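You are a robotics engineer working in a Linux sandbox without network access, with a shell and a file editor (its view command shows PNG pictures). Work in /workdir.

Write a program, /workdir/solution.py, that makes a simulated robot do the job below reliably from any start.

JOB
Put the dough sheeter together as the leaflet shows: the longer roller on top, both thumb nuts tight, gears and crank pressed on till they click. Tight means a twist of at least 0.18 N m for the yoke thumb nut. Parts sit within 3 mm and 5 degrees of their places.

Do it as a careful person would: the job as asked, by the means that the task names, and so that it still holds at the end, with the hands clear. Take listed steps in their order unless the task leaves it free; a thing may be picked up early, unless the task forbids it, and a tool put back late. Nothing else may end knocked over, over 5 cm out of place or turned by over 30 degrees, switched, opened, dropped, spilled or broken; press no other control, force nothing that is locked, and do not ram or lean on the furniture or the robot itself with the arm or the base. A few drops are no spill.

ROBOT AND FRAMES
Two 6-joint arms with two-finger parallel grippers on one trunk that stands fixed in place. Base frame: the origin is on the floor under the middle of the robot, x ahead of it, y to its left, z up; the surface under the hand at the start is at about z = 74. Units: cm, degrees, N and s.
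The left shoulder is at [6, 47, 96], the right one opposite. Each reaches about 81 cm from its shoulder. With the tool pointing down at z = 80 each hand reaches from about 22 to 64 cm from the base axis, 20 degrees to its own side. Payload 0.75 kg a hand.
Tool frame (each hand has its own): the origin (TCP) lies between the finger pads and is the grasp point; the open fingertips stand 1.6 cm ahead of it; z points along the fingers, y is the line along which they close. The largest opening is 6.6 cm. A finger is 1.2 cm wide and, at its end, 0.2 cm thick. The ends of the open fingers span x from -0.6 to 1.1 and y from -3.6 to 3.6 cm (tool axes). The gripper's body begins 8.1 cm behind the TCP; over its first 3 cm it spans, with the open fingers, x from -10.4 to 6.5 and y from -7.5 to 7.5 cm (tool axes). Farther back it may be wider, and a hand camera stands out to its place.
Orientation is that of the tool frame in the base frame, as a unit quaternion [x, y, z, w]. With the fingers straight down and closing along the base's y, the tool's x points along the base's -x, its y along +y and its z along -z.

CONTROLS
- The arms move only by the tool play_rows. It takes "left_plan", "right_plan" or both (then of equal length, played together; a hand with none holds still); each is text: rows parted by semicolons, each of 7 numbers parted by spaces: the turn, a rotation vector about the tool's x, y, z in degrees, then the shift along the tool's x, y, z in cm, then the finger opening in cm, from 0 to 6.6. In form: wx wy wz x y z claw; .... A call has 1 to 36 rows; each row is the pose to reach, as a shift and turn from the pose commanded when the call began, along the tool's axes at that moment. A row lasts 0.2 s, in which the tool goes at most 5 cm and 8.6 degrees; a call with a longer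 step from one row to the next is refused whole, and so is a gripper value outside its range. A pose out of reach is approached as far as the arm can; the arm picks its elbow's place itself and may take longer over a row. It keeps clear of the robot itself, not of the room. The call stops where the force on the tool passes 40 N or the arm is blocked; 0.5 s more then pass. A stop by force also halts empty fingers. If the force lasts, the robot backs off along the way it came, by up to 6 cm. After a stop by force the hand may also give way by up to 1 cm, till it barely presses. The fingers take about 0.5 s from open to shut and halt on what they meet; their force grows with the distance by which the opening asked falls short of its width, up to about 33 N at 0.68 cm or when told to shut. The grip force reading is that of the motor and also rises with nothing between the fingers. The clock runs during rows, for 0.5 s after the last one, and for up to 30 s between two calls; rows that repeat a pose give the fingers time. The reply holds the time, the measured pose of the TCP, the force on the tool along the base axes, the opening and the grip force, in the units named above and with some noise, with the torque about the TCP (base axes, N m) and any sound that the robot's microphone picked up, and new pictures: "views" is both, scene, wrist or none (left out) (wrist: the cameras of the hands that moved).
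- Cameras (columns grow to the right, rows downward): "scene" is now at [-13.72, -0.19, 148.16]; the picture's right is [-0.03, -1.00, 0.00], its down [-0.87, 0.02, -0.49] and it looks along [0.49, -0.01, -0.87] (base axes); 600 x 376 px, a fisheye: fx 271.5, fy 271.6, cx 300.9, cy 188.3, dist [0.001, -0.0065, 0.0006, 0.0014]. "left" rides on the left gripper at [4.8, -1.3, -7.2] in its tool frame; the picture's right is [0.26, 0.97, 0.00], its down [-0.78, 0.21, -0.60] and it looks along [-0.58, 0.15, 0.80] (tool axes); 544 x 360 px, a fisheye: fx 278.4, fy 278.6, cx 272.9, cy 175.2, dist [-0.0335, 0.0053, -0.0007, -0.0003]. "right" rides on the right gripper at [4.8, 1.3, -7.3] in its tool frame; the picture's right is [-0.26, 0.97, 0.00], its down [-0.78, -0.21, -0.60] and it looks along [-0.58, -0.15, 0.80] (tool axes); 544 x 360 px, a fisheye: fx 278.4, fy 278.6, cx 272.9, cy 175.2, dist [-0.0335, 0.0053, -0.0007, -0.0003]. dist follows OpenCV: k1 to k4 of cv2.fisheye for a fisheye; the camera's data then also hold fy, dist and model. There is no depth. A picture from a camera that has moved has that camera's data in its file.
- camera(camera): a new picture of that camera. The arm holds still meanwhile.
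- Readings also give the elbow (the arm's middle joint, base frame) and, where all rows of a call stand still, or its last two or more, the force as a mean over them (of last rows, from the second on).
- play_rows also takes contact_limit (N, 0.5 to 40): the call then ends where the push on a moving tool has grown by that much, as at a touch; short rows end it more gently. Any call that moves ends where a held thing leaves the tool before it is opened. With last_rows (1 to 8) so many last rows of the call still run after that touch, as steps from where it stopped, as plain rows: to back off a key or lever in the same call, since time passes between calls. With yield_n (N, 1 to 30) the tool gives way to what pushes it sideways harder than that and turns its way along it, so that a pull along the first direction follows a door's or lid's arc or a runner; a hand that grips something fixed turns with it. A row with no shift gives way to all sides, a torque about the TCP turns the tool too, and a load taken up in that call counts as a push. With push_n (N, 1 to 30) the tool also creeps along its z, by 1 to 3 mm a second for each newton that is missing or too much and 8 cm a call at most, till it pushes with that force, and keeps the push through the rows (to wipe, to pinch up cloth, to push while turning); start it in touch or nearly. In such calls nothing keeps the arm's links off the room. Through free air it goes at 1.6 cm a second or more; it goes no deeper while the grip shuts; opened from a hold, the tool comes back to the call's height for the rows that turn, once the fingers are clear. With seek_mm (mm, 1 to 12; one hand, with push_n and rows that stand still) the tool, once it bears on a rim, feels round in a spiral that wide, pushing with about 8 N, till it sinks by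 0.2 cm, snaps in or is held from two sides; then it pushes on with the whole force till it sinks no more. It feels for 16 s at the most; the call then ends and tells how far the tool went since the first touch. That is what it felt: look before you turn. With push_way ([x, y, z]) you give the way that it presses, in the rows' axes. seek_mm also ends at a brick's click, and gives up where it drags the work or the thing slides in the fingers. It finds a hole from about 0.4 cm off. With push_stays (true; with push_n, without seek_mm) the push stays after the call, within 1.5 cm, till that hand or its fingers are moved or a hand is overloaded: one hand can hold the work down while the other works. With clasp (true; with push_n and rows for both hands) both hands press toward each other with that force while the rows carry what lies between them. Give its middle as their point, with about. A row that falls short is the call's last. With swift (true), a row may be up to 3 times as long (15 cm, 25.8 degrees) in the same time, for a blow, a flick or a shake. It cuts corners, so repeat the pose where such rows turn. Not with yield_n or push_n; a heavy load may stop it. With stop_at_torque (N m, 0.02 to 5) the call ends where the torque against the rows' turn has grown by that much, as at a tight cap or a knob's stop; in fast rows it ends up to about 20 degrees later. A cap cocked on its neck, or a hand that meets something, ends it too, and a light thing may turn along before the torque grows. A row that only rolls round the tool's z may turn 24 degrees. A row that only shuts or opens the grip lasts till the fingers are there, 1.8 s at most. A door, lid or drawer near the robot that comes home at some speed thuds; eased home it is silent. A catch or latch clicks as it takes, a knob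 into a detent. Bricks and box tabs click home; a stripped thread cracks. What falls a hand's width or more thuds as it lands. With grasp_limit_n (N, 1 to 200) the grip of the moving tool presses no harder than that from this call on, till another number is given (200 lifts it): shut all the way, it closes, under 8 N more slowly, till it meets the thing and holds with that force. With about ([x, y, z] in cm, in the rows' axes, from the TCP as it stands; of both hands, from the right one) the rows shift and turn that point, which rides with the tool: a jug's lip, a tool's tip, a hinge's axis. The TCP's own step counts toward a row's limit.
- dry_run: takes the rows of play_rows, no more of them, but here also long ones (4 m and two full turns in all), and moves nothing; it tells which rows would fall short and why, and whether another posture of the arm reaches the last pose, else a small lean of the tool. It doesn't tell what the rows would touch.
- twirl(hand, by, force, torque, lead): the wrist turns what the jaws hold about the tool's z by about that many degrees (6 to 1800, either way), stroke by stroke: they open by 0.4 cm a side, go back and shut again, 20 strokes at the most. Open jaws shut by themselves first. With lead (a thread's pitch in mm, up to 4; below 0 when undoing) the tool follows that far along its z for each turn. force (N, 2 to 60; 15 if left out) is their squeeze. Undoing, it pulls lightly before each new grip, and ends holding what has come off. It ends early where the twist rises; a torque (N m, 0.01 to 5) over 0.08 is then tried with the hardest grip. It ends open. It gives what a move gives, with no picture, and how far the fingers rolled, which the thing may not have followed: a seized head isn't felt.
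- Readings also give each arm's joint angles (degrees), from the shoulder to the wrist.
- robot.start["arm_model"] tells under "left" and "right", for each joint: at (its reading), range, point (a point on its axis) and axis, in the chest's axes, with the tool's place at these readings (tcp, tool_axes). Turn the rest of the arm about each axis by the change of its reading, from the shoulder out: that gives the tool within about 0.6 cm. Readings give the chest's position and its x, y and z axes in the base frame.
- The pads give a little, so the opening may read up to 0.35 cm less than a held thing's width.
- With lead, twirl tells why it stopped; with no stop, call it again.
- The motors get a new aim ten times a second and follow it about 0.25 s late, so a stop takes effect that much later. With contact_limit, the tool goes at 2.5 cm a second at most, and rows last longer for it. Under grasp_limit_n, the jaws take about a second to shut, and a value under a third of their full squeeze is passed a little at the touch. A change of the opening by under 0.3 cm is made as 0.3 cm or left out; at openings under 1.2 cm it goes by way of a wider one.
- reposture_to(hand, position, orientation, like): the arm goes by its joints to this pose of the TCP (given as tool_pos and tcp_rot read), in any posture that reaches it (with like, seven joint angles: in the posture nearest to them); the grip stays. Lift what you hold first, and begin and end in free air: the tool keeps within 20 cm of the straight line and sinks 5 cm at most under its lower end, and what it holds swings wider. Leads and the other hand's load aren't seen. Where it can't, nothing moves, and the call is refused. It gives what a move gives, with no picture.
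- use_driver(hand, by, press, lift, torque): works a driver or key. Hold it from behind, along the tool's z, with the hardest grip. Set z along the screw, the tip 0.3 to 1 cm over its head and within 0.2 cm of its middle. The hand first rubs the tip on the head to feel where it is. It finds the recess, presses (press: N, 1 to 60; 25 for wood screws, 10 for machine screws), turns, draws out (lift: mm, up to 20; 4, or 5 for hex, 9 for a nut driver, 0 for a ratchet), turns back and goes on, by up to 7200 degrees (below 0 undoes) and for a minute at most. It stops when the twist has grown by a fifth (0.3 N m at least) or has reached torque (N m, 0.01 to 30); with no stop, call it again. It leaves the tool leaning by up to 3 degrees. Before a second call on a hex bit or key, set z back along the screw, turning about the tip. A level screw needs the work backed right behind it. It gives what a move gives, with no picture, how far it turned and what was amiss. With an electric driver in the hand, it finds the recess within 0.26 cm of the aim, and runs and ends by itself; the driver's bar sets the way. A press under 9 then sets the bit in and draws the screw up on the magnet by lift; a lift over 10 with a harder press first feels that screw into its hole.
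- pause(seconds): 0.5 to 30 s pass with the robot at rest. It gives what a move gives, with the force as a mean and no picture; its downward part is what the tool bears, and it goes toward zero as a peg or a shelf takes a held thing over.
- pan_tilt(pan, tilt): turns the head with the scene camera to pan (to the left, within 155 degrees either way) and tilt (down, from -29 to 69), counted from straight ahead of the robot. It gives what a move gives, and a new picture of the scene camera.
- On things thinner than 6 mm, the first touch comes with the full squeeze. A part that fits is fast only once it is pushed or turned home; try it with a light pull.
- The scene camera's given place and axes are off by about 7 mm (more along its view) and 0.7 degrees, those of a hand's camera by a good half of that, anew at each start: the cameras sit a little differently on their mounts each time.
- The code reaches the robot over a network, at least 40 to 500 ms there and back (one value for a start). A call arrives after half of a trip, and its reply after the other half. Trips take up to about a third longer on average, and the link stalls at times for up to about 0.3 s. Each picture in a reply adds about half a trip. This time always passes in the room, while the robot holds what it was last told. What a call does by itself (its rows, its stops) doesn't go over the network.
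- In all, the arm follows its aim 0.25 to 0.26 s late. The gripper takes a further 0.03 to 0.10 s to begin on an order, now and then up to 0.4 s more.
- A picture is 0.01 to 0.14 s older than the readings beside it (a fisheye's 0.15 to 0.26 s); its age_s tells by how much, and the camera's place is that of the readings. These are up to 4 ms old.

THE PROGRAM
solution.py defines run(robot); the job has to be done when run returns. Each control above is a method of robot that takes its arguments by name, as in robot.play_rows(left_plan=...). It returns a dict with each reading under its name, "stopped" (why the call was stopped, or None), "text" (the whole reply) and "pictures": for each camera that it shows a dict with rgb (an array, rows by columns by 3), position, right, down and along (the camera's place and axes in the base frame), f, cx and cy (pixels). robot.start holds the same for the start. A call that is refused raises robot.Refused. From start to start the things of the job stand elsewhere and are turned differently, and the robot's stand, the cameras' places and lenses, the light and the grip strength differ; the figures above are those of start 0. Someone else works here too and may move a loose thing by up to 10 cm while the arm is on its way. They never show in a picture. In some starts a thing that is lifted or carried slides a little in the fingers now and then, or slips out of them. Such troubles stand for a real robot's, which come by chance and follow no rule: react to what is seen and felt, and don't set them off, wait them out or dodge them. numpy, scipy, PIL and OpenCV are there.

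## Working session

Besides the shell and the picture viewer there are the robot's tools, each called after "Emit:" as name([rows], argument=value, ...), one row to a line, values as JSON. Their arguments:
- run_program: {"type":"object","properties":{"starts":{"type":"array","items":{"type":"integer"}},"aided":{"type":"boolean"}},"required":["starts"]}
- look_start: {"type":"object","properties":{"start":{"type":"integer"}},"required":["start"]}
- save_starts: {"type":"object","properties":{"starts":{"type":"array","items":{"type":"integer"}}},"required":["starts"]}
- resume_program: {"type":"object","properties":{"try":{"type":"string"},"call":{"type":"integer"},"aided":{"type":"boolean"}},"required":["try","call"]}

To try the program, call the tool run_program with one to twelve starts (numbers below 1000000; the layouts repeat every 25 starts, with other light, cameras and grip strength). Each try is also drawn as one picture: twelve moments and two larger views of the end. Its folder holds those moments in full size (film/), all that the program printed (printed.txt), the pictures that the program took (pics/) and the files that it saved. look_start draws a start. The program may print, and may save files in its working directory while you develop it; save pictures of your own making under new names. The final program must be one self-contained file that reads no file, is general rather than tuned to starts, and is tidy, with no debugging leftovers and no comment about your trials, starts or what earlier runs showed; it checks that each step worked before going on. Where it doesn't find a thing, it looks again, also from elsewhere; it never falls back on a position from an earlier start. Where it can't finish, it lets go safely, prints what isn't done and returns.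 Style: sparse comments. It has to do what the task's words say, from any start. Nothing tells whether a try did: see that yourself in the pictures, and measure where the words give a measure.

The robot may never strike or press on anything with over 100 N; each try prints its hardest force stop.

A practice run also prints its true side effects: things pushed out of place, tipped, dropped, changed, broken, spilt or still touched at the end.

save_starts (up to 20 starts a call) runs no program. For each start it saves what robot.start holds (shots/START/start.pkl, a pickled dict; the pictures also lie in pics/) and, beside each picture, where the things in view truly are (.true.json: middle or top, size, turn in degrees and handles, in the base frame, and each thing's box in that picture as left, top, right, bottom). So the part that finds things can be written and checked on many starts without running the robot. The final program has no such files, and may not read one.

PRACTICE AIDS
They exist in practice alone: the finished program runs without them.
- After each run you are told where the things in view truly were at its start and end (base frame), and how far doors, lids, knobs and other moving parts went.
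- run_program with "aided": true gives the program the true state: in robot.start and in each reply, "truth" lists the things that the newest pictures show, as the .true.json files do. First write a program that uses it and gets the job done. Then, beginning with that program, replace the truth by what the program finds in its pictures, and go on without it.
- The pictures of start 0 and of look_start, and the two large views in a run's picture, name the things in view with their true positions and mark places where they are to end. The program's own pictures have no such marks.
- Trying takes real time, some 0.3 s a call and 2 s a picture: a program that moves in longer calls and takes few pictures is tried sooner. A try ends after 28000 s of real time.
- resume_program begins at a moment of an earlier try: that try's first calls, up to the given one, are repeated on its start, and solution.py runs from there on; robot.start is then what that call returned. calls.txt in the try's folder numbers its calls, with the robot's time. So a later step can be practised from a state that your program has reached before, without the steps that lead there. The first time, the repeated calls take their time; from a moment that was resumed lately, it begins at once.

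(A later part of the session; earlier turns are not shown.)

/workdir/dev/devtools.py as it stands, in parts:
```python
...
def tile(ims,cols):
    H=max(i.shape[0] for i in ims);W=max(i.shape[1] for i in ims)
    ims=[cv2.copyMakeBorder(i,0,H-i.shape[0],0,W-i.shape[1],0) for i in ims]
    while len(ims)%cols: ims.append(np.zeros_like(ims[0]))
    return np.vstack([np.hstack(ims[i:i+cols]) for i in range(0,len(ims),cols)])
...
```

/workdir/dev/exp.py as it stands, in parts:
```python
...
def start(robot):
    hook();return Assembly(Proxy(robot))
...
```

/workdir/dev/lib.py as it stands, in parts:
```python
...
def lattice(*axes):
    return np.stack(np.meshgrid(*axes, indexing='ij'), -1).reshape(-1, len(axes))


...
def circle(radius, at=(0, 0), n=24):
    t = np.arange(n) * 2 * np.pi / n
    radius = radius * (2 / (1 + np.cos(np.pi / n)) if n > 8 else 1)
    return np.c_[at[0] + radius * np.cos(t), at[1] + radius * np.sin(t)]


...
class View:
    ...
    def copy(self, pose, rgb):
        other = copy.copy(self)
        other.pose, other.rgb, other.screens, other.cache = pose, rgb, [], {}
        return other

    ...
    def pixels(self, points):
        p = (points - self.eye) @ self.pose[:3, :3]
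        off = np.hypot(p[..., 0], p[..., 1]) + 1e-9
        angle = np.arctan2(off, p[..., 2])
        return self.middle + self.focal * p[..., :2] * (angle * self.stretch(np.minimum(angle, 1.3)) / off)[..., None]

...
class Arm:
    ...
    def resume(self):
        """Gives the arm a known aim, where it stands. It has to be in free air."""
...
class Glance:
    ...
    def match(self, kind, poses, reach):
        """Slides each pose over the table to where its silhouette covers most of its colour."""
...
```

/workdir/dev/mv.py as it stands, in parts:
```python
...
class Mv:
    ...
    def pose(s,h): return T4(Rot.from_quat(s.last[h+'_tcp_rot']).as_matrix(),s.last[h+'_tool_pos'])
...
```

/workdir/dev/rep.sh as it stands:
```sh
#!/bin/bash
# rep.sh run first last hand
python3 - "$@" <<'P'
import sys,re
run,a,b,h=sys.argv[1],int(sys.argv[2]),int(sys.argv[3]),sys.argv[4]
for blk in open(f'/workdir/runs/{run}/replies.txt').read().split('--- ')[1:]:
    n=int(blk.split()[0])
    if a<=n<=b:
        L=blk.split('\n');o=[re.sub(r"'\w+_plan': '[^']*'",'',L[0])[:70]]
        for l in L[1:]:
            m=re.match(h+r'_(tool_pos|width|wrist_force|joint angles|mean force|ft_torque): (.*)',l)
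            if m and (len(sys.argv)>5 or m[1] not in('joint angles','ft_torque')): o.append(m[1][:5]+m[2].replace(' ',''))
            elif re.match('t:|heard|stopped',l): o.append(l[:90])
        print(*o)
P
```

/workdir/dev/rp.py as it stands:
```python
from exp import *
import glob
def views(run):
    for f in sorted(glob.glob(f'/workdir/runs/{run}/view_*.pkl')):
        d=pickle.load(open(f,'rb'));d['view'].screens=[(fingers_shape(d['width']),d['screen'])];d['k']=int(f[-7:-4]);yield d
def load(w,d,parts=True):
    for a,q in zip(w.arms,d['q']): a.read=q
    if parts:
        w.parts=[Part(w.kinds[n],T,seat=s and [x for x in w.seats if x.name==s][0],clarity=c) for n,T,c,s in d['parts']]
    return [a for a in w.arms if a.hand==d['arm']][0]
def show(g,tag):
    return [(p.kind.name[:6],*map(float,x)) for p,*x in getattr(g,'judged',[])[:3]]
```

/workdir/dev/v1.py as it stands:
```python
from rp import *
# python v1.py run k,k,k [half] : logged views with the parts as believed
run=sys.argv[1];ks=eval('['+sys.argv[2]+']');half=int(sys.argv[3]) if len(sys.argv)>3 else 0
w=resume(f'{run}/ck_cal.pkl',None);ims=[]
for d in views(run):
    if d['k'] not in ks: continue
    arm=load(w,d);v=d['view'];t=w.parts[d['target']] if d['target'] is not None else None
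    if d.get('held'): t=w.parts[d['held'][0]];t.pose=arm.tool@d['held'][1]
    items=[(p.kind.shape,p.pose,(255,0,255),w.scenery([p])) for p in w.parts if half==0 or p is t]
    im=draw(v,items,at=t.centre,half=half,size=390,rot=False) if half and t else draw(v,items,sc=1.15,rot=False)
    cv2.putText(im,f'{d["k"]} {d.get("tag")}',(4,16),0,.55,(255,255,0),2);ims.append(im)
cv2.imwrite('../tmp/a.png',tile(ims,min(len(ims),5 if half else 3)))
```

```bash
cd /workdir; cat runs/03[0-5]_*/replies.txt | grep -v -E '^(---|t:|left_|right_|chest|head pan|heard|$)' | sed -E 's/[0-9.-]+/N/g' | cut -c1-220 | sort | uniq -c | sort -rn | head -30; python - <<'P'
import pickle
d=pickle.load(open('/workdir/shots/0/start.pkl','rb'))
for j in d['arm_model']['left']['joints'] if 'joints' in d['arm_model']['left'] else [d['arm_model']['left']]: print(j)
P
```

```text
   6612 right joints allow a turn about the tool's z of: [N, N]
   5153 left joints allow a turn about the tool's z of: [N, N]
   2916 taken
    817 stops so far: N
     51 stopped in row N (right hand): the torque grew by the amount asked; the commanded pose is now the measured one
     41 stopped in row N (left hand): the torque grew by the amount asked; the commanded pose is now the measured one
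     20 stops so far: N, the hardest at N N
     17 stopped in row N (right hand): the arm was blocked; the commanded pose is now the measured one
     14 stopped in row N (right hand): the held thing left the tool; the commanded pose is now the measured one
      6 stopped in row N (left hand): the held thing left the tool; the commanded pose is now the measured one
      6 stopped in row N (left hand): the force on the tool passed its limit at N N (the readings are from after the stop); the commanded pose is now the measured one
      5 stopped in row N (left hand): the arm was blocked; the commanded pose is now the measured one
      3 left hand out of reach, approached as far as the arm can: row N (row N: the arm would meet the robot's body; short by N cm and N degrees)
      1 the right forearm leant on something, up to N N
      1 stopped in row N (right hand): the force on the tool passed its limit at N N (the readings are from after the stop); the commanded pose is now the measured one
      1 stopped in row N (left hand): the arm was blocked (hand on something outside); the commanded pose is now the measured one
{'at': [61.58, 24.09, 0.0, 54.91, 0.07, 102.02, 61.29], 'range': [[-175.0, 175.0], [-104.0, 70.0], [0.0, 0.0], [2.0, 178.0], [-175.0, 175.0], [-105.0, 126.0], [-175.0, 175.0]], 'point': [[6.0, 47.0, -4.8], [6.0, 47.0, 0.0], [6.0, 47.0, 0.0], [14.41, 31.45, 24.96], [23.76, 14.18, 28.78], [28.43, 5.55, 30.68], [28.33, 5.71, 20.21]], 'axis': [[0.0, 0.0, -1.0], [0.8795, 0.4759, 0.0], [0.0, 0.0, 0.0], [0.8795, 0.4759, 0.0], [-0.4671, 0.8633, -0.1909], [0.8796, 0.4757, -0.0012], [0.0095, -0.015, 0.9998]], 'slides': [False, False, False, False, False, False, False], 'tcp': [28.25, 5.85, 10.71], 'tool_axes': [[-1.0, 0.0044, 0.0087], [0.0046, 0.9999, 0.015], [-0.0087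, 0.015, -0.9999]]}
```

```bash
cd /workdir/dev; python v1.py 035_start6 94,95,96,97,98,99; cd ..; dev/rep.sh 035_start6 556 570 right j; grep -l "leant on" runs/03*/replies.txt; ls runs/035_start6/film
```

```text
556 play_rows {} t: 1484.1 tool_[39.86,-5.41,85.1] wrist[-1.8,-2.1,1.5] ft_to[0.09,0.0,0.07] width1.98 joint[32.5,48.4,0.0,104.1,119.3,76.3,126.1]
557 play_rows {} t: 1485.4 tool_[39.83,-5.41,85.0] wrist[0.5,0.0,-3.8] ft_to[0.15,-0.01,0.06] width1.98 joint[32.5,48.4,0.0,104.0,119.2,76.1,126.0]
558 play_rows {} t: 1486.6 tool_[39.99,-5.43,85.38] wrist[0.8,0.9,-4.1] ft_to[0.04,-0.06,0.03] width1.98 joint[32.3,47.9,0.0,104.0,119.0,76.1,126.0]
559 play_rows {} t: 1488.7 tool_[40.07,-4.77,85.33] wrist[-3.2,-4.8,2.8] ft_to[0.09,-0.05,0.1] width1.98 joint[33.1,48.4,0.0,102.8,119.5,75.3,126.9]
560 play_rows {} t: 1490.3 tool_[41.18,-4.17,85.17] wrist[-6.5,-13.7,4.1] ft_to[0.11,-0.06,0.19] width1.93 joint[33.3,49.3,0.0,100.6,120.6,73.8,127.9]
561 play_rows {} t: 1493.1 tool_[41.66,-3.58,85.06] wrist[-3.5,-13.6,2.8] ft_to[0.09,-0.03,0.24] width1.91 joint[33.8,49.9,0.0,99.3,121.8,72.9,128.1]
562 play_rows {} t: 1499.6 tool_[41.51,-3.54,84.99] wrist[1.2,-8.5,-4.4] ft_to[0.07,0.01,0.06] width1.91 joint[34.1,49.7,0.0,99.8,122.4,72.4,130.3]
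563 play_rows {} t: 1506.0 tool_[41.55,-3.55,85.19] wrist[0.2,-10.5,0.7] ft_to[0.07,-0.05,0.13] width1.91 joint[34.0,49.7,0.0,99.6,122.1,72.8,124.6]
564 play_rows {} t: 1512.3 tool_[41.47,-3.54,84.99] wrist[2.9,-6.4,-5.0] ft_to[0.12,0.03,0.04] width1.91 joint[34.2,49.6,0.0,100.0,122.4,72.3,132.4]
565 play_rows {} t: 1519.7 tool_[41.5,-3.54,85.19] wrist[0.0,-9.7,-4.9] ft_to[-0.1,-0.05,0.07] width1.91 joint[34.0,49.5,0.0,99.7,121.8,72.5,132.1]
566 play_rows {} t: 1527.2 tool_[41.51,-3.54,85.37] wrist[6.2,-2.6,-5.2] ft_to[-0.01,0.0,-0.01] width1.91 joint[34.1,49.3,0.0,100.1,122.6,72.7,122.6]
567 play_rows {} t: 1534.6 tool_[41.51,-3.5,85.2] wrist[3.8,-5.6,-4.1] ft_to[0.03,-0.1,0.12] width1.91 joint[34.1,49.6,0.0,99.7,122.3,72.9,126.3]
568 play_rows {} t: 1541.8 tool_[41.5,-3.5,85.09] wrist[0.4,-8.9,-5.3] ft_to[0.07,-0.06,0.13] width1.91 joint[34.1,49.5,0.0,99.8,122.1,72.3,135.7]
569 play_rows {} t: 1549.9 tool_[41.5,-3.49,85.12] wrist[0.3,-8.7,-5.3] ft_to[-0.11,0.0,0.01] width1.91 joint[34.1,49.4,0.0,99.7,121.9,72.2,134.7]
570 play_rows {} t: 1558.0 tool_[41.5,-3.54,85.36] wrist[4.8,-3.2,-5.2] ft_to[-0.16,-0.05,-0.1] width1.91 joint[34.1,49.3,0.0,100.0,122.5,72.6,124.3]
runs/034_start7/replies.txt
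00_0s.png
01_51s.png
02_122s.png
03_224s.png
04_342s.png
05_540s.png
06_837s.png
07_1034s.png
08_1280s.png
09_1590s.png
10_2073s.png
11_2507s.png
```

View /workdir/tmp/a.png

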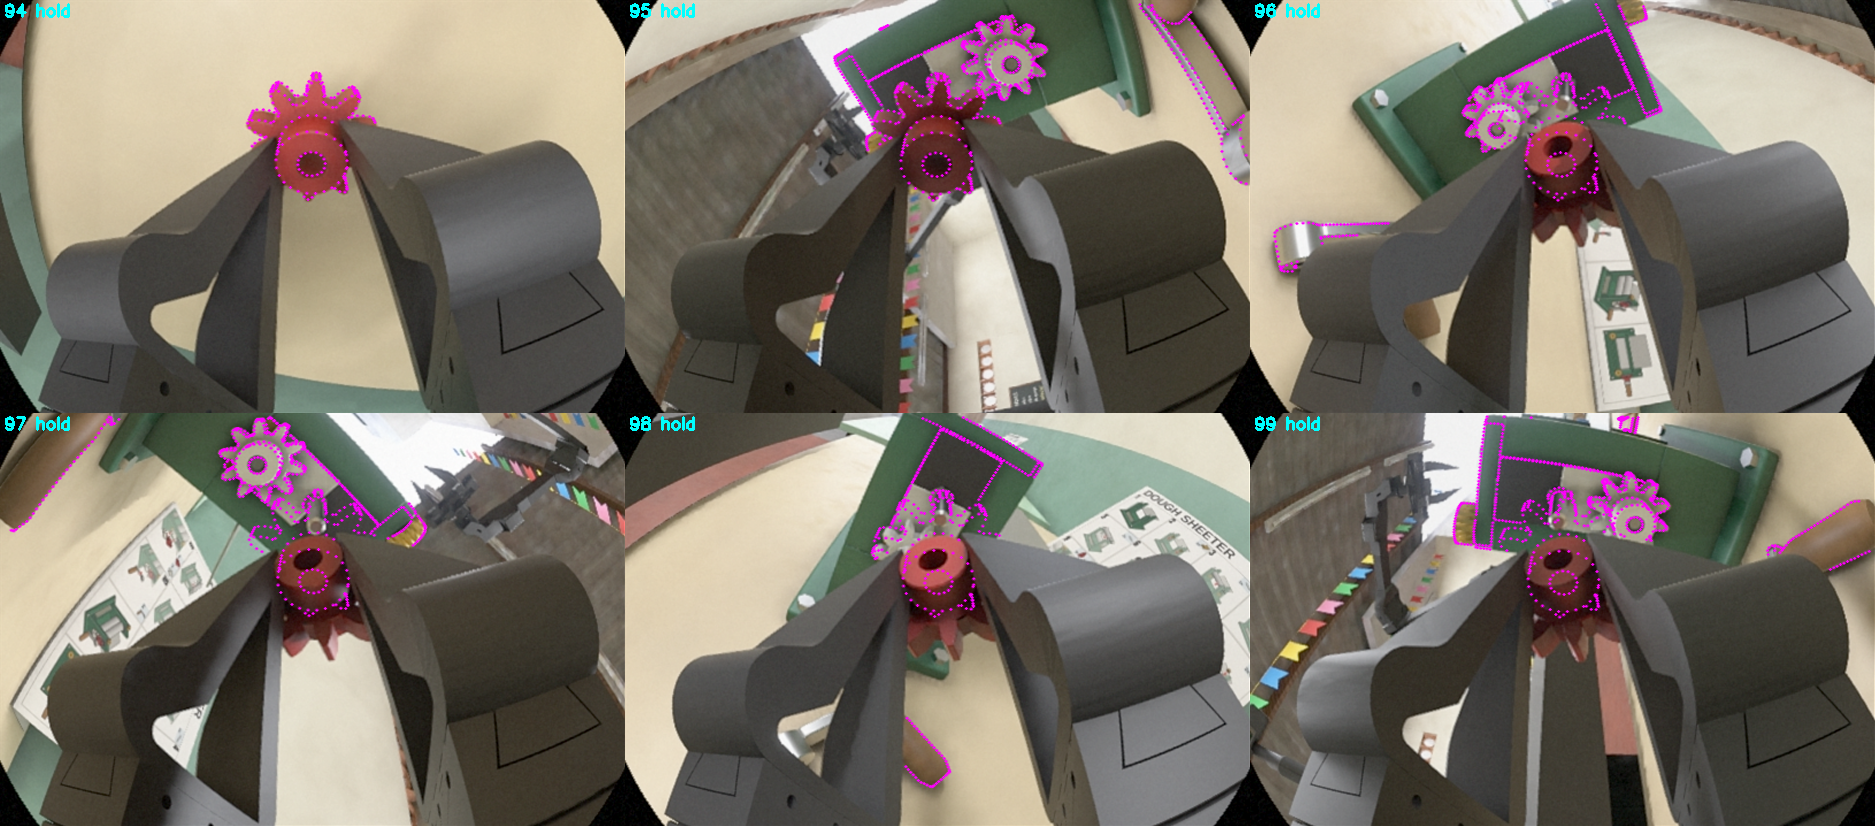

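```bash
cd /workdir; grep -n -B9 "would meet the robot" runs/03*/replies.txt | grep -E "would meet|joint angles|---" | cut -c1-170; grep -n -B22 -A3 "leant on" runs/034_start7/replies.txt | grep -E "leant|right_joint|right_tool|right_elbow|---|stopped" | cut -c1-200; python - <<'P'
import re,glob,collections,numpy as np
Q=collections.defaultdict(list);Fe=collections.defaultdict(list)
for f in sorted(glob.glob('/workdir/runs/03[245]_*/log.txt')):
    name=None;last=None
    for l in open(f):
        m=re.match(r'(?:left |right )?([a-z ]+) cost ',l)
        if m: name=m[1]
        m=re.match(r'  hold (SLID)? .* q ([\d.]+) \| loose .* ([\d.]+)$',l)
        if m: Q[name].append(max(float(m[2]),float(m[3])))
        m=re.match(r'  feel ([\d.]+) left ([-\d.]+)',l)
        if m: Fe[name,round(float(m[1]),1)].append(round(float(m[1])-float(m[2]),2))
for k,v in Q.items(): print(k,len(v),np.sort(v)[:8],np.median(v))
for k,v in Fe.items(): print(k,len(v),np.histogram(v,[-9,-.2,-.1,0,.1,.2,.3,.4,.5,.6,.7,9])[0])
P
```

```text
runs/035_start11/replies.txt-3915-left_joint angles: [-21.7, 1.7, 0.0, 151.7, 16.2, 39.4, 29.5]
runs/035_start11/replies.txt:3917:left hand out of reach, approached as far as the arm can: row 5 (row 5: the arm would meet the robot's body; short by 0.4 cm and 0.0 deg
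runs/035_start11/replies.txt-3938-left_joint angles: [-22.0, 0.0, 0.0, 151.7, 14.7, 42.4, 30.6]
runs/035_start11/replies.txt:3940:left hand out of reach, approached as far as the arm can: row 3 (row 3: the arm would meet the robot's body; short by 1.0 cm and 1.0 deg
runs/035_start11/replies.txt-3961-left_joint angles: [-21.7, -1.3, 0.0, 151.7, 14.1, 43.6, 31.2]
runs/035_start11/replies.txt:3963:left hand out of reach, approached as far as the arm can: row 3 (row 3: the arm would meet the robot's body; short by 0.5 cm and 0.0 deg
5700---- 362 play_rows {'right_plan': '-0.2616 0.3113 -0.3586 1.0266 0.3909 -0.8390 6.6000;0.2583 - ... -0.4954 -51.4520 6.6000;65.1627 7.3359 -32.8861 -28.9339 -0.4954 -51.4520 6.6000'}
5710-right_tool_pos: [47.51, -49.5, 86.42]
5716-right_joint angles: [-17.2, 40.7, 0.0, 77.8, 29.8, 96.0, 39.9]
5717-right_elbow: [28.99, -54.1, 114.9]
5719:the right forearm leant on something, up to 20 N
bottom bearing 100 [0.57 0.57 0.58 0.58 0.58 0.59 0.59 0.59] 0.65
lower roller 48 [0.59 0.63 0.65 0.66 0.66 0.67 0.67 0.67] 0.695
middle bearing 92 [0.39 0.4  0.47 0.49 0.5  0.52 0.52 0.52] 0.59
upper roller 40 [0.65 0.66 0.67 0.67 0.68 0.68 0.68 0.69] 0.7
top bearing 79 [0.58 0.62 0.63 0.63 0.63 0.65 0.65 0.65] 0.7
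yoke 69 [0.61 0.62 0.65 0.65 0.65 0.65 0.66 0.66] 0.7
thumb nut 61 [0.56 0.6  0.61 0.61 0.61 0.63 0.63 0.63] 0.69
white gear 31 [0.61 0.62 0.63 0.63 0.64 0.64 0.64 0.64] 0.65
red gear 36 [0.29 0.3  0.3  0.32 0.34 0.34 0.63 0.63] 0.66
crank 32 [0.65 0.66 0.67 0.67 0.68 0.68 0.68 0.68] 0.7
('bottom bearing', 8.6) 48 [ 0  0  0  1  0  0  1  1  8 20 17]
('lower roller', 1.7) 14 [0 0 0 2 5 2 0 1 0 0 4]
('middle bearing', 7.2) 39 [ 0  0  0  0  0  0  1  1 14 12 11]
('middle bearing', 1.7) 42 [ 0  0  0  3  0  1  1  9 20  4  4]
('upper roller', 1.7) 6 [0 0 0 0 0 1 0 1 0 0 4]
('top bearing', 3.5) 35 [ 0  1  0  0  0  0  0  3  7 19  5]
('top bearing', 1.7) 34 [ 0  0  0  0  0  0  4  4 17  7  2]
('yoke', 2.2) 32 [ 0  0  0  0  0  0  1  0  4 12 15]
('yoke', 1.0) 31 [ 0  0  0  0  0  0  0  0  4 13 14]
('thumb nut', 1.2) 36 [ 0  0  1  3  1  1  0  1 19 10  0]
('white gear', 2.0) 24 [0 0 5 1 1 2 0 3 9 1 2]
('red gear', 3.5) 39 [0 3 9 3 1 4 3 3 7 6 0]
('red gear', 0.9) 38 [23  1  0  0  0  0  1  3  6  4  0]
('crank', 1.3) 26 [0 0 0 4 7 1 0 1 6 5 2]
('lower roller', 2.0) 15 [0 0 0 0 0 0 0 1 1 9 4]
('lower roller', 1.4) 16 [ 0  0  0  0  0  1  0  1  0  1 13]
('upper roller', 2.0) 13 [0 0 0 0 0 0 0 0 4 7 2]
('upper roller', 1.4) 13 [0 0 0 0 0 0 1 1 0 5 6]
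```

```bash
cd /workdir; sed -n 5680,5790p runs/034_start7/replies.txt | grep -E "leant|right_joint|right_tool|right_elbow|---|stopped|right_wrist|^t:" | cut -c1-260; ls runs/034_start7/film runs/034_start7/pics | head -30; grep -n -A6 -B6 "call 362" runs/034_start7/log.txt | cut -c1-200
```

```text
t: 1105.8
right_tool_pos: [73.71, -15.22, 93.42]
right_wrist_force: [-6.2, -1.7, 0.2]
right_joint angles: [19.0, 59.5, 0.0, 36.7, 46.4, 33.9, 120.4]
right_elbow: [33.3, -37.6, 106.1]
--- 362 play_rows {'right_plan': '-0.2616 0.3113 -0.3586 1.0266 0.3909 -0.8390 6.6000;0.2583 - ... -0.4954 -51.4520 6.6000;65.1627 7.3359 -32.8861 -28.9339 -0.4954 -51.4520 6.6000'}
t: 1110.0
right_tool_pos: [47.51, -49.5, 86.42]
right_wrist_force: [-3.2, 1.0, 0.2]
right_joint angles: [-17.2, 40.7, 0.0, 77.8, 29.8, 96.0, 39.9]
right_elbow: [28.99, -54.1, 114.9]
the right forearm leant on something, up to 20 N
stopped in row 16 (right hand): the arm was blocked; the commanded pose is now the measured one
--- 363 pan_tilt {'pan': 0, 'tilt': 50}
t: 1111.1
right_tool_pos: [47.61, -49.5, 86.46]
right_wrist_force: [-2.8, 0.7, 1.1]
right_joint angles: [-17.2, 40.7, 0.0, 77.6, 29.9, 96.0, 39.9]
right_elbow: [28.99, -54.1, 114.9]
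--- 364 reposture_to {'hand': 'right', 'position': [47.73254339796685, -49.361958127736386, 87.44054814135848], 'like': [-17.008342198064987, 39.08504140757698, 0.0, 78.10861345853814, 30.034540224416965, 95.72035149128962, 39.94518542747152], 'orientation': [
t: 1112.4
right_tool_pos: [47.4, -49.43, 86.21]
right_wrist_force: [5.2, -1.9, -0.6]
right_joint angles: [-17.2, 40.7, 0.0, 78.2, 29.9, 95.7, 40.0]
right_elbow: [28.99, -54.1, 114.9]
--- 365 play_rows {'right_plan': '0.0583 -0.3531 -0.0364 0.1729 -0.0792 0.0518 6.6000;0.3035 - ... 16.1810 -7.1181 6.6000;-2.6733 -53.3646 -21.9482 19.8472 -17.4349 -7.0355 6.6000'}
t: 1115.5
right_tool_pos: [27.92, -48.89, 105.95]
right_wrist_force: [2.5, -0.7, 1.9]
right_joint angles: [-4.3, -35.6, 0.0, 122.7, -0.7, 79.5, 40.0]
right_elbow: [-6.59, -46.11, 123.89]
runs/034_start7/film:
00_0s.png
01_52s.png
02_116s.png
03_210s.png
04_326s.png
05_486s.png
06_690s.png
07_814s.png
08_916s.png
09_1052s.png
10_1216s.png
11_1395s.png

runs/034_start7/pics:
000_left.json
000_left.png
000_right.json
000_right.png
000_scene.json
000_scene.png
006_scene.json
006_scene.png
009_left.json
009_left.png
012_left.json
012_left.png
014_left.json
014_left.png
017_left.json
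43-  seated 0.66 52.82 0.67 short -0.0
44-== checkpoint s2 after call 170
45-SETBACK lower roller no lower roller was found call 204
46-SETBACK lower roller no lower roller was found call 252
47-SETBACK lower roller no lower roller was found call 293
48-SETBACK lower roller no lower roller was found call 328
49:SETBACK lower roller right arm stopped: stopped in row 16 (right hand): the arm was blocked call 362
50-SETBACK lower roller no lower roller was found call 407
51-SETBACK lower roller no lower roller was found call 449
52-FAILED Setback('no lower roller was found') call 449
53-Traceback (most recent call last):
54-  File "/workdir/dev/exp.py", line 20, in job
55-    try: w.assemble();note('DONE')
```

View /workdir/runs/034_start7/film.png

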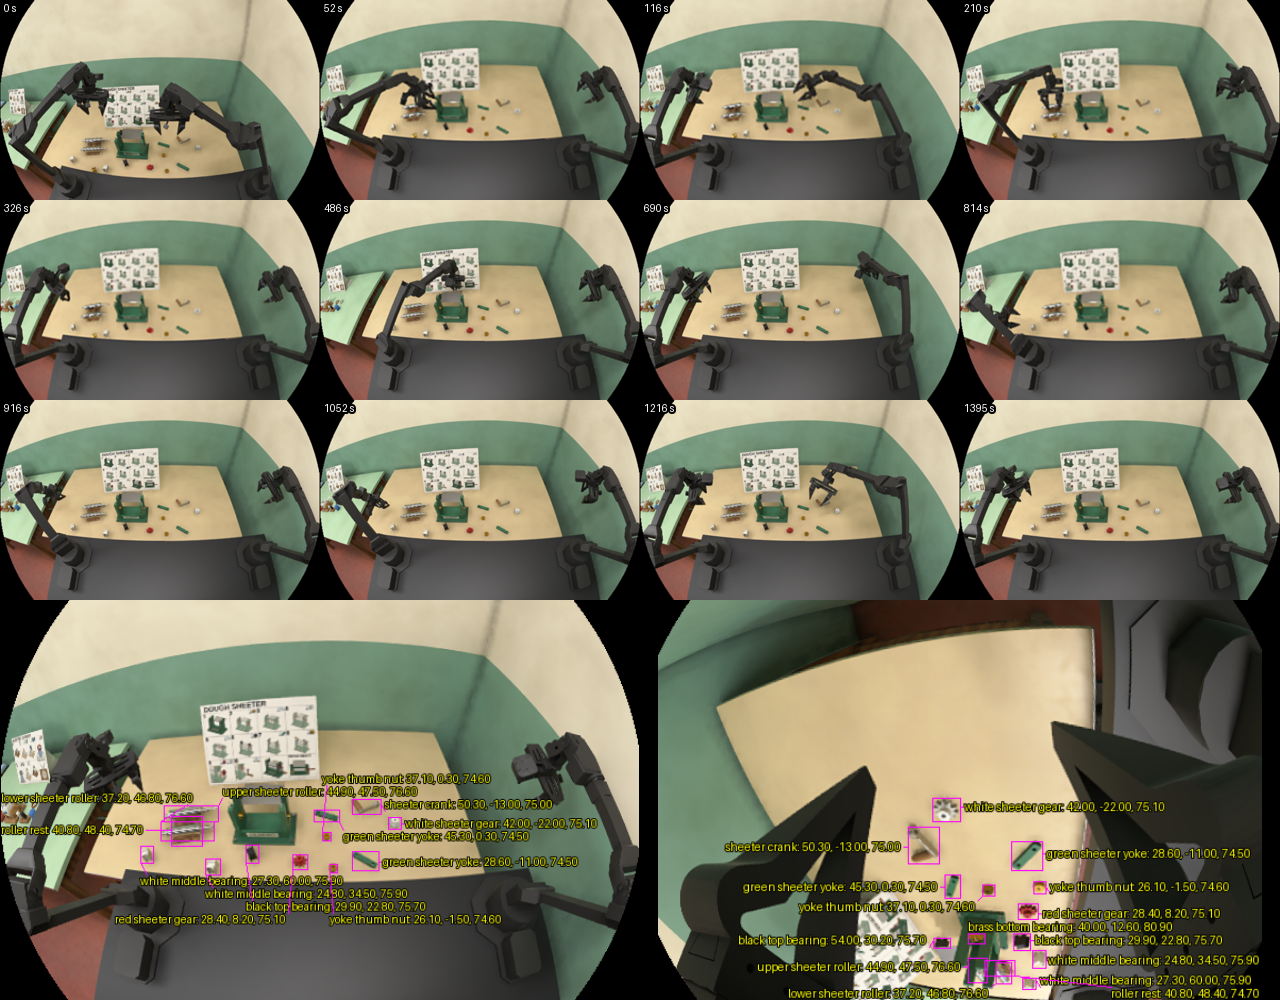

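```bash
cd /workdir; ls runs/034_start7/pics | grep scene.png | head; cat > /tmp/t1.py <<'P'
import sys; sys.path.insert(0,'/workdir/dev')
from rp import *
run='034_start7';w=resume(f'{run}/ck_s2.pkl',None)
ims=[]
for d in views(run):
    v=d['view']
    if d['arm']=='right' and v.eye[1]<-40:
        print(d['k'],d['n'],v.eye.round(),v.pose[:3,2].round(2))
        im=v.rgb[...,::-1].copy()
        for y,c in ((-60,(255,0,0)),(-70,(0,255,0)),(-80,(0,0,255)),(-100,(255,255,0))):
            for z in (0,74):
                for p in v.pixels(lattice(np.arange(0,110,2),[y],[z])): cv2.circle(im,tuple(p.astype(int)),1+(z>0),c,-1)
        ims.append(im)
cv2.imwrite('/workdir/tmp/a.png',tile(ims[:6],3))
P
python /tmp/t1.py
```

```text
000_scene.png
006_scene.png
069_scene.png
085_scene.png
101_scene.png
117_scene.png
139_scene.png
153_scene.png
184_scene.png
204_scene.png
26 71 [ 59. -42. 102.] [-0.12  0.02 -0.99]
27 73 [ 40. -49.  96.] [ 0.11  0.15 -0.98]
30 83 [ 30. -49.  99.] [ 0.13 -0.1  -0.99]
32 88 [ 76. -48.  96.] [ 0.06 -0.16 -0.98]
33 90 [ 41. -51. 100.] [-0.06 -0.07 -1.  ]
38 109 [ 74. -46.  98.] [ 0.2  -0.11 -0.97]
39 112 [ 74. -45.  95.] [-0.14 -0.05 -0.99]
40 114 [ 57. -48. 101.] [-0.14 -0.24 -0.96]
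42 120 [ 28. -42.  99.] [ 0.43 -0.48 -0.77]
43 122 [ 35. -51.  96.] [-0.12  0.01 -0.99]
75 221 [ 28. -49. 103.] [ 0.15 -0.09 -0.98]
79 232 [ 60. -47. 100.] [-0.23 -0.05 -0.97]
81 240 [ 40. -46.  95.] [-0.26 -0.11 -0.96]
83 248 [ 77. -59.  97.] [ 0.23  0.38 -0.9 ]
86 259 [ 54. -51. 100.] [ 0.11  0.08 -0.99]
87 261 [ 38. -49. 102.] [ 0.11 -0.07 -0.99]
88 263 [ 66. -51.  93.] [-0.11 -0.03 -0.99]
118 341 [ 64. -44.  96.] [ 0.38  0.24 -0.89]
120 348 [ 32. -53. 104.] [-0.06  0.15 -0.99]
141 414 [ 44. -40.  97.] [-0.05 -0.12 -0.99]
143 418 [ 36. -43. 101.] [-0.33  0.27 -0.9 ]
144 421 [ 73. -43.  95.] [-0.02 -0.02 -1.  ]
149 437 [ 63. -58. 106.] [ 0.19  0.06 -0.98]
150 440 [ 56. -62. 105.] [-0.13  0.22 -0.97]
151 442 [ 25. -55. 100.] [-0.15  0.28 -0.95]
152 444 [ 65. -59.  96.] [ 0.14  0.43 -0.89]
```

View /workdir/tmp/a.png

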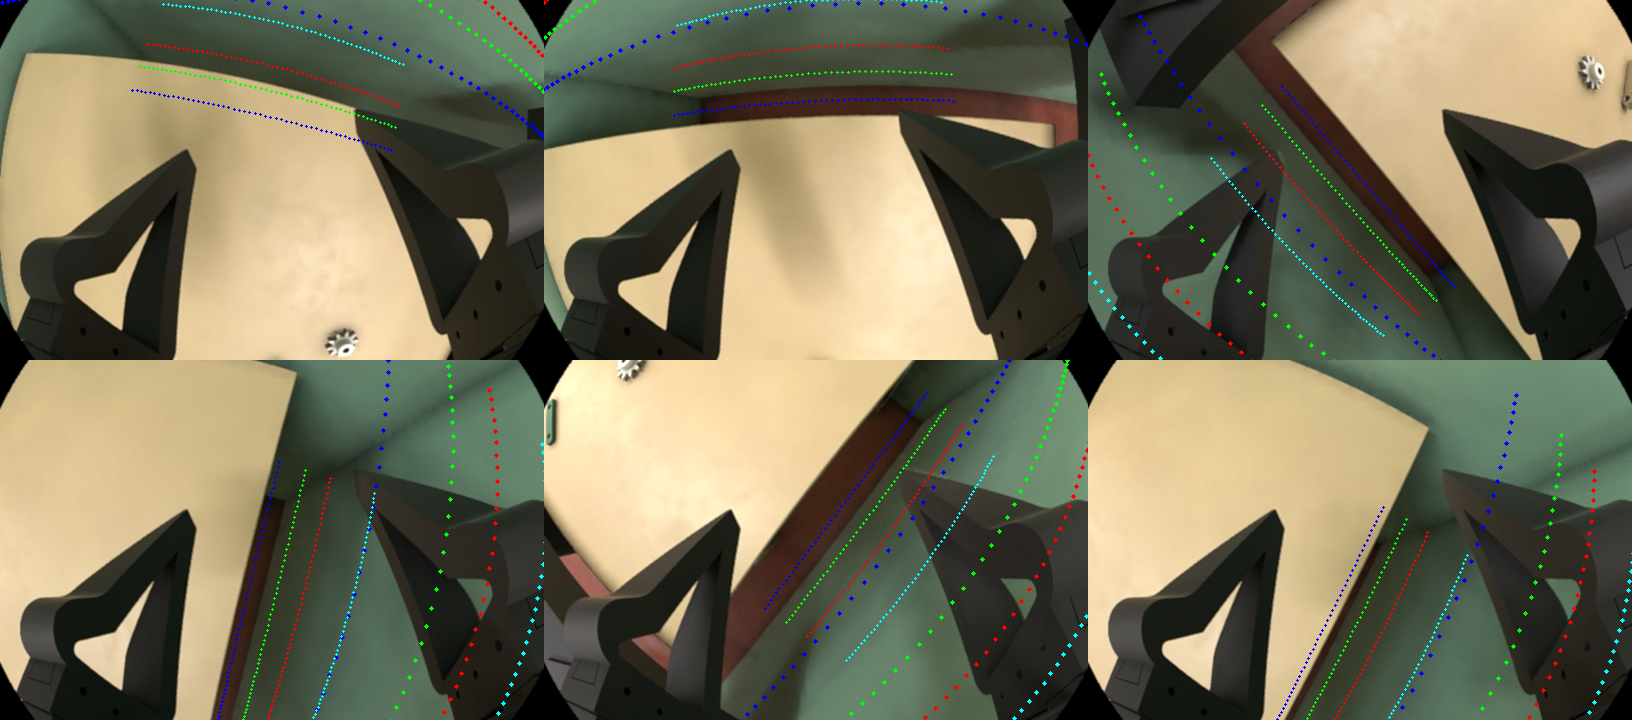

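```bash
cd /workdir; sed -n '/checkpoint s2 /,/checkpoint s3 /p;/checkpoint s7 /,/checkpoint s8 /p' runs/035_start23/log.txt | grep -v '^  \[view' | cut -c1-190; echo; echo =====24; sed -n '/checkpoint s9 /,/checkpoint s10 /p;/checkpoint s12 /,/checkpoint s13 /p' runs/035_start24/log.txt | grep -v '^  \[view' | cut -c1-190
```

```text
== checkpoint s2 after call 149
lower roller cost 16.49 left relay [52.59 14.02 76.61] t 427.9 call 149
  hover [ 0.04  0.06 -0.   -0.05 -0.02 -0.12] 7.33 16
  at part [ 0.04 -0.09  0.05  0.49 -0.14 -0.22] open 6.0
  width 3.54 of 3.6 z [ 0.05 -0.25 -0.97] [-2.6  2.1  1. ]
  hold  [-0.04 -0.01 -0.    0.    0.12  0.01] q 0.68 | loose [-0.29  0.01  0.02  0.01  1.17 -0.16] 0.69
  laid [32.16 -2.56 75.81] [-0.03  0.01 -0.01 -0.07 -0.15  0.08] [-0.4  2.4 -1. ]
lower roller cost 0.0 right direct [32.61 -3.56 75.83] t 476.5 call 166
  hover [-0.01 -0.03 -0.05 -0.01 -0.01 -0.05] 6.16 16
  at part [-0.01 -0.14  0.02 -0.36  0.3  -0.19] open 6.0
  width 3.53 of 3.6 z [-0.   -0.01 -1.  ] [-1.3 -2.9  0.6]
  hold  [-0.06  0.   -0.    0.01 -0.2  -0.1 ] q 0.53 | loose [-0.28 -0.02  0.18 -0.16 -0.91 -0.59] 0.59
  hold  [ 0.    0.01 -0.01  0.   -0.06  0.  ] q 0.71 | loose [-0.11  0.01 -0.01 -0.03  0.45  0.1 ] 0.7
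  frame [-0.1   0.07  0.02  0.05  0.19  0.06] q 0.74 189.36
  short 0.0 z [ 0.7  -0.01 -0.72] right
  lined up [ 0.13  0.3   2.47  3.16 -0.24  0.23]
  feel 2.05 left 1.38 [ 0.09  0.29  1.38  3.14  0.03 -0.19] [-2.9 -3.1 -0.7]
  feel 1.4 left 1.0 [ 0.09  0.02  1.    4.42 -0.26 -0.75] [1.2 2.2 3.2]
SETBACK lower roller the lower roller does not go down call 186
  hold SLID [-0.01 -0.01 -0.01 -0.01 -0.29  1.19] q 0.51 | loose [ 0.05 -0.01 -0.1   0.07 -5.51  1.64] 0.65
  hold  [-0.01  0.    0.    0.01  0.03 -0.08] q 0.66 | loose [ 0.04  0.   -0.01  0.14 -0.11 -0.08] 0.67
  frame [-0.19  0.01  0.02  0.03  0.03 -0.01] q 0.72 74.63
  short 0.0 z [ 0.96 -0.11 -0.27] right
  lined up [ 0.11  0.3   2.63  2.67 -0.26 -0.26]
  feel 2.05 left 1.31 [ 0.07  0.28  1.31  3.46  0.02 -0.53] [-2.9 -5.4  0.7]
  feel 1.4 left 1.13 [ 0.12 -0.12  1.13  4.73 -0.61 -0.26] [1.9 2.4 1.5]
  feel 1.4 left 0.73 [-0.35 -0.2   0.73  2.44 -0.05  1.09] [1.5 3.6 0.2]
  down -0.07 [ 0.16 -0.12 -0.07  0.3  -0.42  0.02] [-1.8 -2.9  2.3]
  frame [-0.08  0.03 -0.   -0.01 -0.01 -0.  ] q 0.71 103.72
  seated 0.4 22.54 0.88 short -0.04
  frame [-0.02  0.04  0.01 -0.01 -0.12  0.12] q 0.66 468.82
  seated 0.59 78.44 0.82 short 0.05
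== checkpoint s3 after call 205
== checkpoint s7 after call 348
  drag left [-7.79  4.5   0.  ] 0.09 711 [-0.44  0.05  1.92] [ 0.7  -0.42 -0.58]
  on it [ 0.09 -0.31  0.3  -0.41 -0.71 -0.06] [-2.9  3.6  6.8]
  dragged [-0.01  0.08 -0.75  0.01  0.16  0.24] [ 4.2 -3.5 -3.6]
  drag left [-7.79  4.5   0.  ] 0.09 632 [-0.43 -0.17  1.95] [ 0.53 -0.68 -0.5 ]
  on it [ 0.28 -0.12  0.32 -0.78 -0.71  0.04] [-1.3  0.5  3.2]
  dragged [-0.06  0.11 -0.84  0.25 -0.04  0.11] [ 3.9 -3.4 -4. ]
  drag left [-7.79  4.5   0.  ] 0.1 581 [0.02 0.43 1.98] [ 0.53 -0.68 -0.5 ]
  on it [ 0.31 -0.12  0.27 -0.52 -0.67  0.06] [-3.8  1.9  6.3]
  dragged [-0.04  0.2  -0.81  0.37  0.05  0.13] [ 3.5 -3.7 -3.7]
right top bearing cost 44.29 left relay [64.32 -1.01 75.71] t 968.1 call 375
  hover [-0.07 -0.12 -0.02  0.13 -0.02  4.16] 10.05 16
  drag left [-7.79  4.5   0.  ] 0.12 589 [-0.14  0.37  1.96] [ 0.82 -0.39 -0.42]
  on it [ 0.11 -0.16  0.31 -0.24 -0.48 -0.22] [-2.6  2.   5.2]
  dragged [ 0.16  0.09 -0.79 -0.03 -0.08  0.17] [ 3.8 -4.1 -3.4]
  drag left [-7.79  4.5   0.  ] 0.12 657 [-0.45  0.11  1.81] [ 0.68 -0.4  -0.61]
  on it [ 0.21 -0.25  0.24 -0.57 -0.61  0.07] [-1.4  1.5  3.5]
  dragged [ 0.09  0.05 -0.78  0.24  0.11  0.24] [ 4.  -3.1 -3.7]
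  drag left [-4.5   7.79  0.  ] 0.09 578 [-0.05  0.5   1.97] [ 0.57 -0.62 -0.54]
  on it [ 0.37 -0.06  0.28 -0.31 -0.62  0.15] [-3.8  2.1  5.4]
  dragged [-0.19 -0.05 -0.74  0.34 -0.08 -0.03] [ 5.  -1.9 -3.3]
SETBACK right top bearing the top bearing cannot be reached call 405
  drag left [-7.79  4.5   0.  ] 0.08 479 [-0.31  0.35  1.72] [ 0.74 -0.4  -0.54]
  on it [ 0.16 -0.12  0.21 -0.25 -0.55 -0.08] [-2.2  3.4  6. ]
  dragged [-0.04  0.05 -0.69  0.2   0.05  0.19] [ 3.3 -3.5 -3.4]
  drag left [-4.5   7.79  0.  ] 0.13 877 [ 0.8  -0.04  1.33] [ 0.55 -0.62 -0.57]
  on it [ 0.25 -0.21  0.42 -0.6  -0.6   0.07] [-3.   0.9  4.3]
  dragged [-0.12 -0.1  -0.77  0.03  0.05 -0.17] [ 3.5 -2.3 -3.3]
  drag left [-7.79  4.5   0.  ] 0.12 781 [ 0.47 -0.46  1.31] [ 0.73 -0.46 -0.5 ]
  on it [ 0.13 -0.36  0.39 -0.6  -0.58 -0.07] [-2.7  1.6  6. ]
  dragged [ 0.02  0.11 -0.73 -0.1   0.11  0.26] [ 3.7 -2.9 -3.2]
right top bearing cost 37.21 left relay [62.37 -1.38 75.16] t 1165.8 call 429
  hover [0.01 0.03 0.01 0.03 0.02 0.4 ] 12.66 16
  at part [ 0.02 -0.04  0.09  0.18  0.31  0.14] open 6.15
  width 3.45 of 3.75 z [ 0.67 -0.42 -0.61] [-3.4  3.6  2. ]
  hold  [-0.07 -0.02 -0.   -0.01 -0.05  0.39] q 0.6 | loose [-0.06 -0.03  0.1   0.89  2.75  0.37] 0.71
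  laid [31.48 -7.83 74.  ] [-0.01 -0.01  0.09  0.    0.12  0.13] [-2.4  4.1  3.8]
right top bearing cost 0.0 right direct [31.47 -7.82 75.68] t 1197.6 call 443
  hover [-0.01 -0.01 -0.01 -0.01  0.02 -0.26] 11.74 16
  at part [-0.11  0.08 -0.02  0.21  0.03  0.29] open 4.7
  width 2.22 of 2.3 z [ 0.  0. -1.] [0.1 1.5 8.2]
  hold  [-0.02  0.02  0.01  0.04 -0.06  0.07] q 0.66 | loose [-0.03  0.01  0.05  0.07 -0.08  0.08] 0.66
  hold  [ 0.01  0.    0.01 -0.01 -0.11  0.17] q 0.63 | loose [-0.    0.    0.02 -0.06 -0.41  0.15] 0.63
  frame [-0.02  0.02  0.01  0.06  0.01  0.14] q 0.72 204.55
  short 0.0 z [-0. -0. -1.] right
  lined up [ 0.07 -0.14  3.79  0.15  0.01  0.22]
  feel 3.5 left 2.75 [ 0.03 -0.03  2.75  0.04  0.03  0.23] [ 0.5 -0.4  1.3]
  feel 1.7 left 1.15 [-0.01 -0.07  1.15 -1.13 -0.29 -0.11] [1.6 0.9 2.1]
  down 0.01 [ 0.08  0.04  0.01 -0.1  -0.11 -0.16] [-2.9 -2.7 10.9]
  frame [-0.01  0.01  0.02  0.13 -0.07  0.13] q 0.67 235.19
  seated 0.67 44.49 0.92 short 0.02
== checkpoint s8 after call 465

=====24
== checkpoint s9 after call 280
  drag left [0. 9. 0.] 0.11 145 [ 0.92 -0.5   0.74] [-0.13 -0.75 -0.65]
  on it [ 0.25 -0.29  0.28 -0.79 -0.3   0.26] [-4.4  1.6  4.8]
  dragged [-0.01  0.11 -0.59 -0.02  0.28 -0.15] [ 6.8 -1.2 -3.4]
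  drag left [4.5  7.79 0.  ] 0.11 129 [-1.1   1.02  0.52] [-0.12 -0.2  -0.97]
  on it [ 0.12 -0.08  0.09 -0.4  -0.18 -0.03] [-4.1  2.7  9.6]
  dragged [ 0.13  0.08 -0.47  0.16 -0.1   0.15] [-7.8  3.4  1.7]
  drag left [4.5  7.79 0.  ] 0.1 168 [-1.16  1.26  0.58] [-0.16 -0.4  -0.9 ]
  on it [ 0.01 -0.13  0.16 -0.48  0.08 -0.13] [-5.2  4.5  9.6]
  dragged [-0.    0.19 -0.44 -0.13  0.1   0.19] [-7.4  2.4  1.3]
SETBACK right yoke the yoke cannot be reached call 304
  drag left [4.5  7.79 0.  ] 0.1 138 [-1.16  0.81  0.54] [-0.07 -0.24 -0.97]
  on it [ 0.06 -0.1   0.07 -0.14 -0.15 -0.12] [-6.6  5.5 10.2]
  dragged [ 0.15  0.09 -0.49 -0.13  0.15  0.28] [-8.4  3.   0.8]
  drag left [0. 9. 0.] 0.1 164 [0.33 0.26 0.66] [-0.14 -0.54 -0.83]
  on it [ 0.19 -0.15  0.2  -0.62 -0.08  0.31] [ 0.4  1.5 10.4]
  dragged [ 0.02  0.08 -0.54 -0.14  0.07  0.48] [ 7.6 -2.1 -3.6]
  drag left [4.5  7.79 0.  ] 0.09 146 [0.46 0.22 0.73] [-0.09 -0.7  -0.71]
  on it [ 0.29 -0.35  0.27 -0.87 -0.53  0.13] [-4.6  2.3  5.1]
  dragged [ 0.1   0.19 -0.49  0.11 -0.04  0.05] [-7.5  1.6  2. ]
SETBACK right yoke the yoke cannot be reached call 328
  drag left [4.5  7.79 0.  ] 0.1 163 [-0.14  0.95  0.76] [-0.04 -0.78 -0.63]
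  on it [ 0.41 -0.13  0.31 -0.61 -0.38  0.4 ] [-4.5  1.7  7.1]
  dragged [-0.02  0.14 -0.58 -0.15  0.24  0.19] [-7.1  1.1  1.1]
  drag left [4.5  7.79 0.  ] 0.11 151 [-0.22  0.97  0.72] [-0.1  -0.67 -0.73]
  on it [ 0.37 -0.26  0.24 -0.59 -0.53  0.24] [-7.2  3.2  8.1]
  dragged [-0.05  0.06 -0.57 -0.18  0.45  0.43] [-6.4  0.8  0.5]
  drag left [4.5  7.79 0.  ] 0.1 174 [-0.38  1.37  0.59] [ 0.01 -0.76 -0.65]
  on it [ 0.25 -0.2   0.2  -0.59 -0.08  0.43] [-3.9  3.   6.4]
  dragged [-0.    0.08 -0.61 -0.17  0.3   0.25] [-4.4  1.1  1.7]
SETBACK right yoke the yoke cannot be reached call 354
  drag left [4.5  7.79 0.  ] 0.11 159 [0.27 0.21 0.64] [-0.08 -0.54 -0.84]
  on it [ 0.26 -0.18  0.2  -0.55 -0.4   0.19] [-7.6  4.6  7.5]
  dragged [-0.04  0.19 -0.61  0.03  0.16 -0.05] [-8.6  2.6  2.1]
  drag left [4.5  7.79 0.  ] 0.1 207 [-0.82 -0.09  0.75] [-0.03 -0.79 -0.62]
  on it [ 0.28 -0.26  0.29 -0.73 -0.46  0.28] [-4.6  1.9  6.6]
  dragged [-0.05  0.11 -0.67 -0.07  0.12  0.15] [-7.3  1.4  2.6]
  drag left [4.5  7.79 0.  ] 0.11 199 [-0.98  1.    0.71] [-0.08 -0.68 -0.73]
  on it [ 0.2  -0.21  0.29 -0.56 -0.25  0.38] [-6.9  2.9  8.8]
  dragged [-0.3  -1.12  0.22 -0.77 -0.35 -0.58] [-4.3 -0.4  7.3]
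right yoke cost 1.22 left direct [59.19 13.84 74.45] t 1148.5 call 379
  hover [0.02 0.01 0.06 0.03 0.13 0.1 ] 13.24 16
  at part [-0.08  0.05 -0.1  -0.11  0.41  0.32] open 4.2
  width 1.71 of 1.8 z [ 0.05 -0.5  -0.86] [-2.1  1.7  2.3]
  hold  [ 0.01 -0.01 -0.   -0.12  0.06 -0.36] q 0.72 | loose [ 0.01 -0.01 -0.01 -0.57  0.67 -0.67] 0.73
  hold  [ 0.   -0.   -0.   -0.08  0.07 -0.26] q 0.71 | loose [-0.02  0.   -0.01 -0.39  1.72 -0.56] 0.71
  frame [ 0.01  0.03 -0.    0.01 -0.01 -0.01] q 0.7 85.76
  short -0.0 z [ 0.5   0.01 -0.86] left
  lined up [-0.07  0.02  2.6  -0.12 -0.01  0.04]
  feel 2.2 left 1.38 [0.05 0.07 1.38 0.12 0.02 0.28] [-1.   0.5  0.2]
  feel 1.0 left 0.23 [-0.02  0.    0.23  0.05  0.02  0.  ] [ 0.5 -1.6  0.7]
  down -0.0 [ 0.06 -0.09 -0.   -0.08 -0.35 -0.1 ] [-0.5 -1.4  8.3]
  frame [-0.    0.01  0.01  0.04 -0.05  0.02] q 0.72 110.43
  seated 0.73 110.03 0.97 short 0.04
== checkpoint s10 after call 398
== checkpoint s12 after call 617
white gear cost 0.0 right direct [ 34.71 -16.73  75.11] t 1818.9 call 617
  hover [-0.03  0.05  0.01  0.01 -0.04  0.06] 12.01 16
  at part [ 0.03  0.02 -0.04 -0.02  0.23  0.24] open 4.46
  width 1.92 of 2.06 z [-0. -0. -1.] [0.9 1.6 6.1]
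  hold  [-0.    0.01  0.    0.01  0.    0.11] q 0.66 | loose [-0.    0.01  0.    0.05 -0.05  0.13] 0.66
  hold  [ 0.    0.   -0.01 -0.06  0.06 -0.4 ] q 0.64 | loose [ 0.01  0.   -0.04 -0.38  0.24 -0.53] 0.64
  frame [0.01 0.08 0.02 0.01 0.05 0.02] q 0.69 82.11
  short 0.0 z [-0.  1. -0.] right
  lined up [ 0.04 -2.39  0.07  0.66 -0.29  0.12]
  feel 2.0 left 2.02 [ 0.56 -2.02 -0.11  0.12  0.91 -0.41] [ -4.5 -11.    4.6]
  feel 2.0 left 2.02 [ 0.66 -2.02 -0.08 -0.29  0.44 -0.78] [-1.  -5.2 -3.2]
  feel 2.0 left 2.0 [ 0.67 -2.   -0.16 -0.32  0.57 -0.72] [-0.9 -6.9 -4. ]
  feel 2.0 left 2.02 [ 0.68 -2.02 -0.2  -0.48  0.31 -0.57] [-2.  -6.5 -4.6]
  feel 2.0 left 2.02 [ 0.66 -2.02 -0.33 -0.48  0.4  -0.67] [-2.7 -7.3 -3.5]
  feel 2.0 left 2.02 [ 0.71 -2.02 -0.11 -0.3   0.55 -0.65] [-2.4 -7.  -1.8]
SETBACK white gear the white gear does not go in call 641
  hold  [ 0.01 -0.   -0.01 -0.02  0.04  0.38] q 0.64 | loose [ 0.03  0.   -0.08 -0.01  0.03  0.4 ] 0.65
  frame [-0.01 -0.03 -0.01 -0.17 -0.08 -0.17] q 0.71 119.97
  short 0.0 z [ 0.01  1.   -0.01] right
  lined up [ 0.05 -2.31  0.01  0.13  0.59 -0.13]
  feel 2.0 left 1.28 [ 0.07 -1.28 -0.02 -0.05  0.52 -0.14] [-2.5 -1.8  2.5]
  press 9 [ 0.18 10.28  0.66] [ 0.06  0.02 -0.08 -0.17  1.01 -0.13] []
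  press 16 [-0.91 14.76  1.12] [-0.06  0.16 -0.1  -0.21  1.57  0.02] ['snap']
  down -0.08 [-0.    0.08 -0.06 -0.19  1.97 -0.02] [-1.9 -1.8 -0.6]
  frame [-0.02 -0.02  0.   -0.12 -0.1  -0.19] q 0.69 124.87
  seated 0.69 151.51 0.29 short 0.03
== checkpoint s13 after call 654
```

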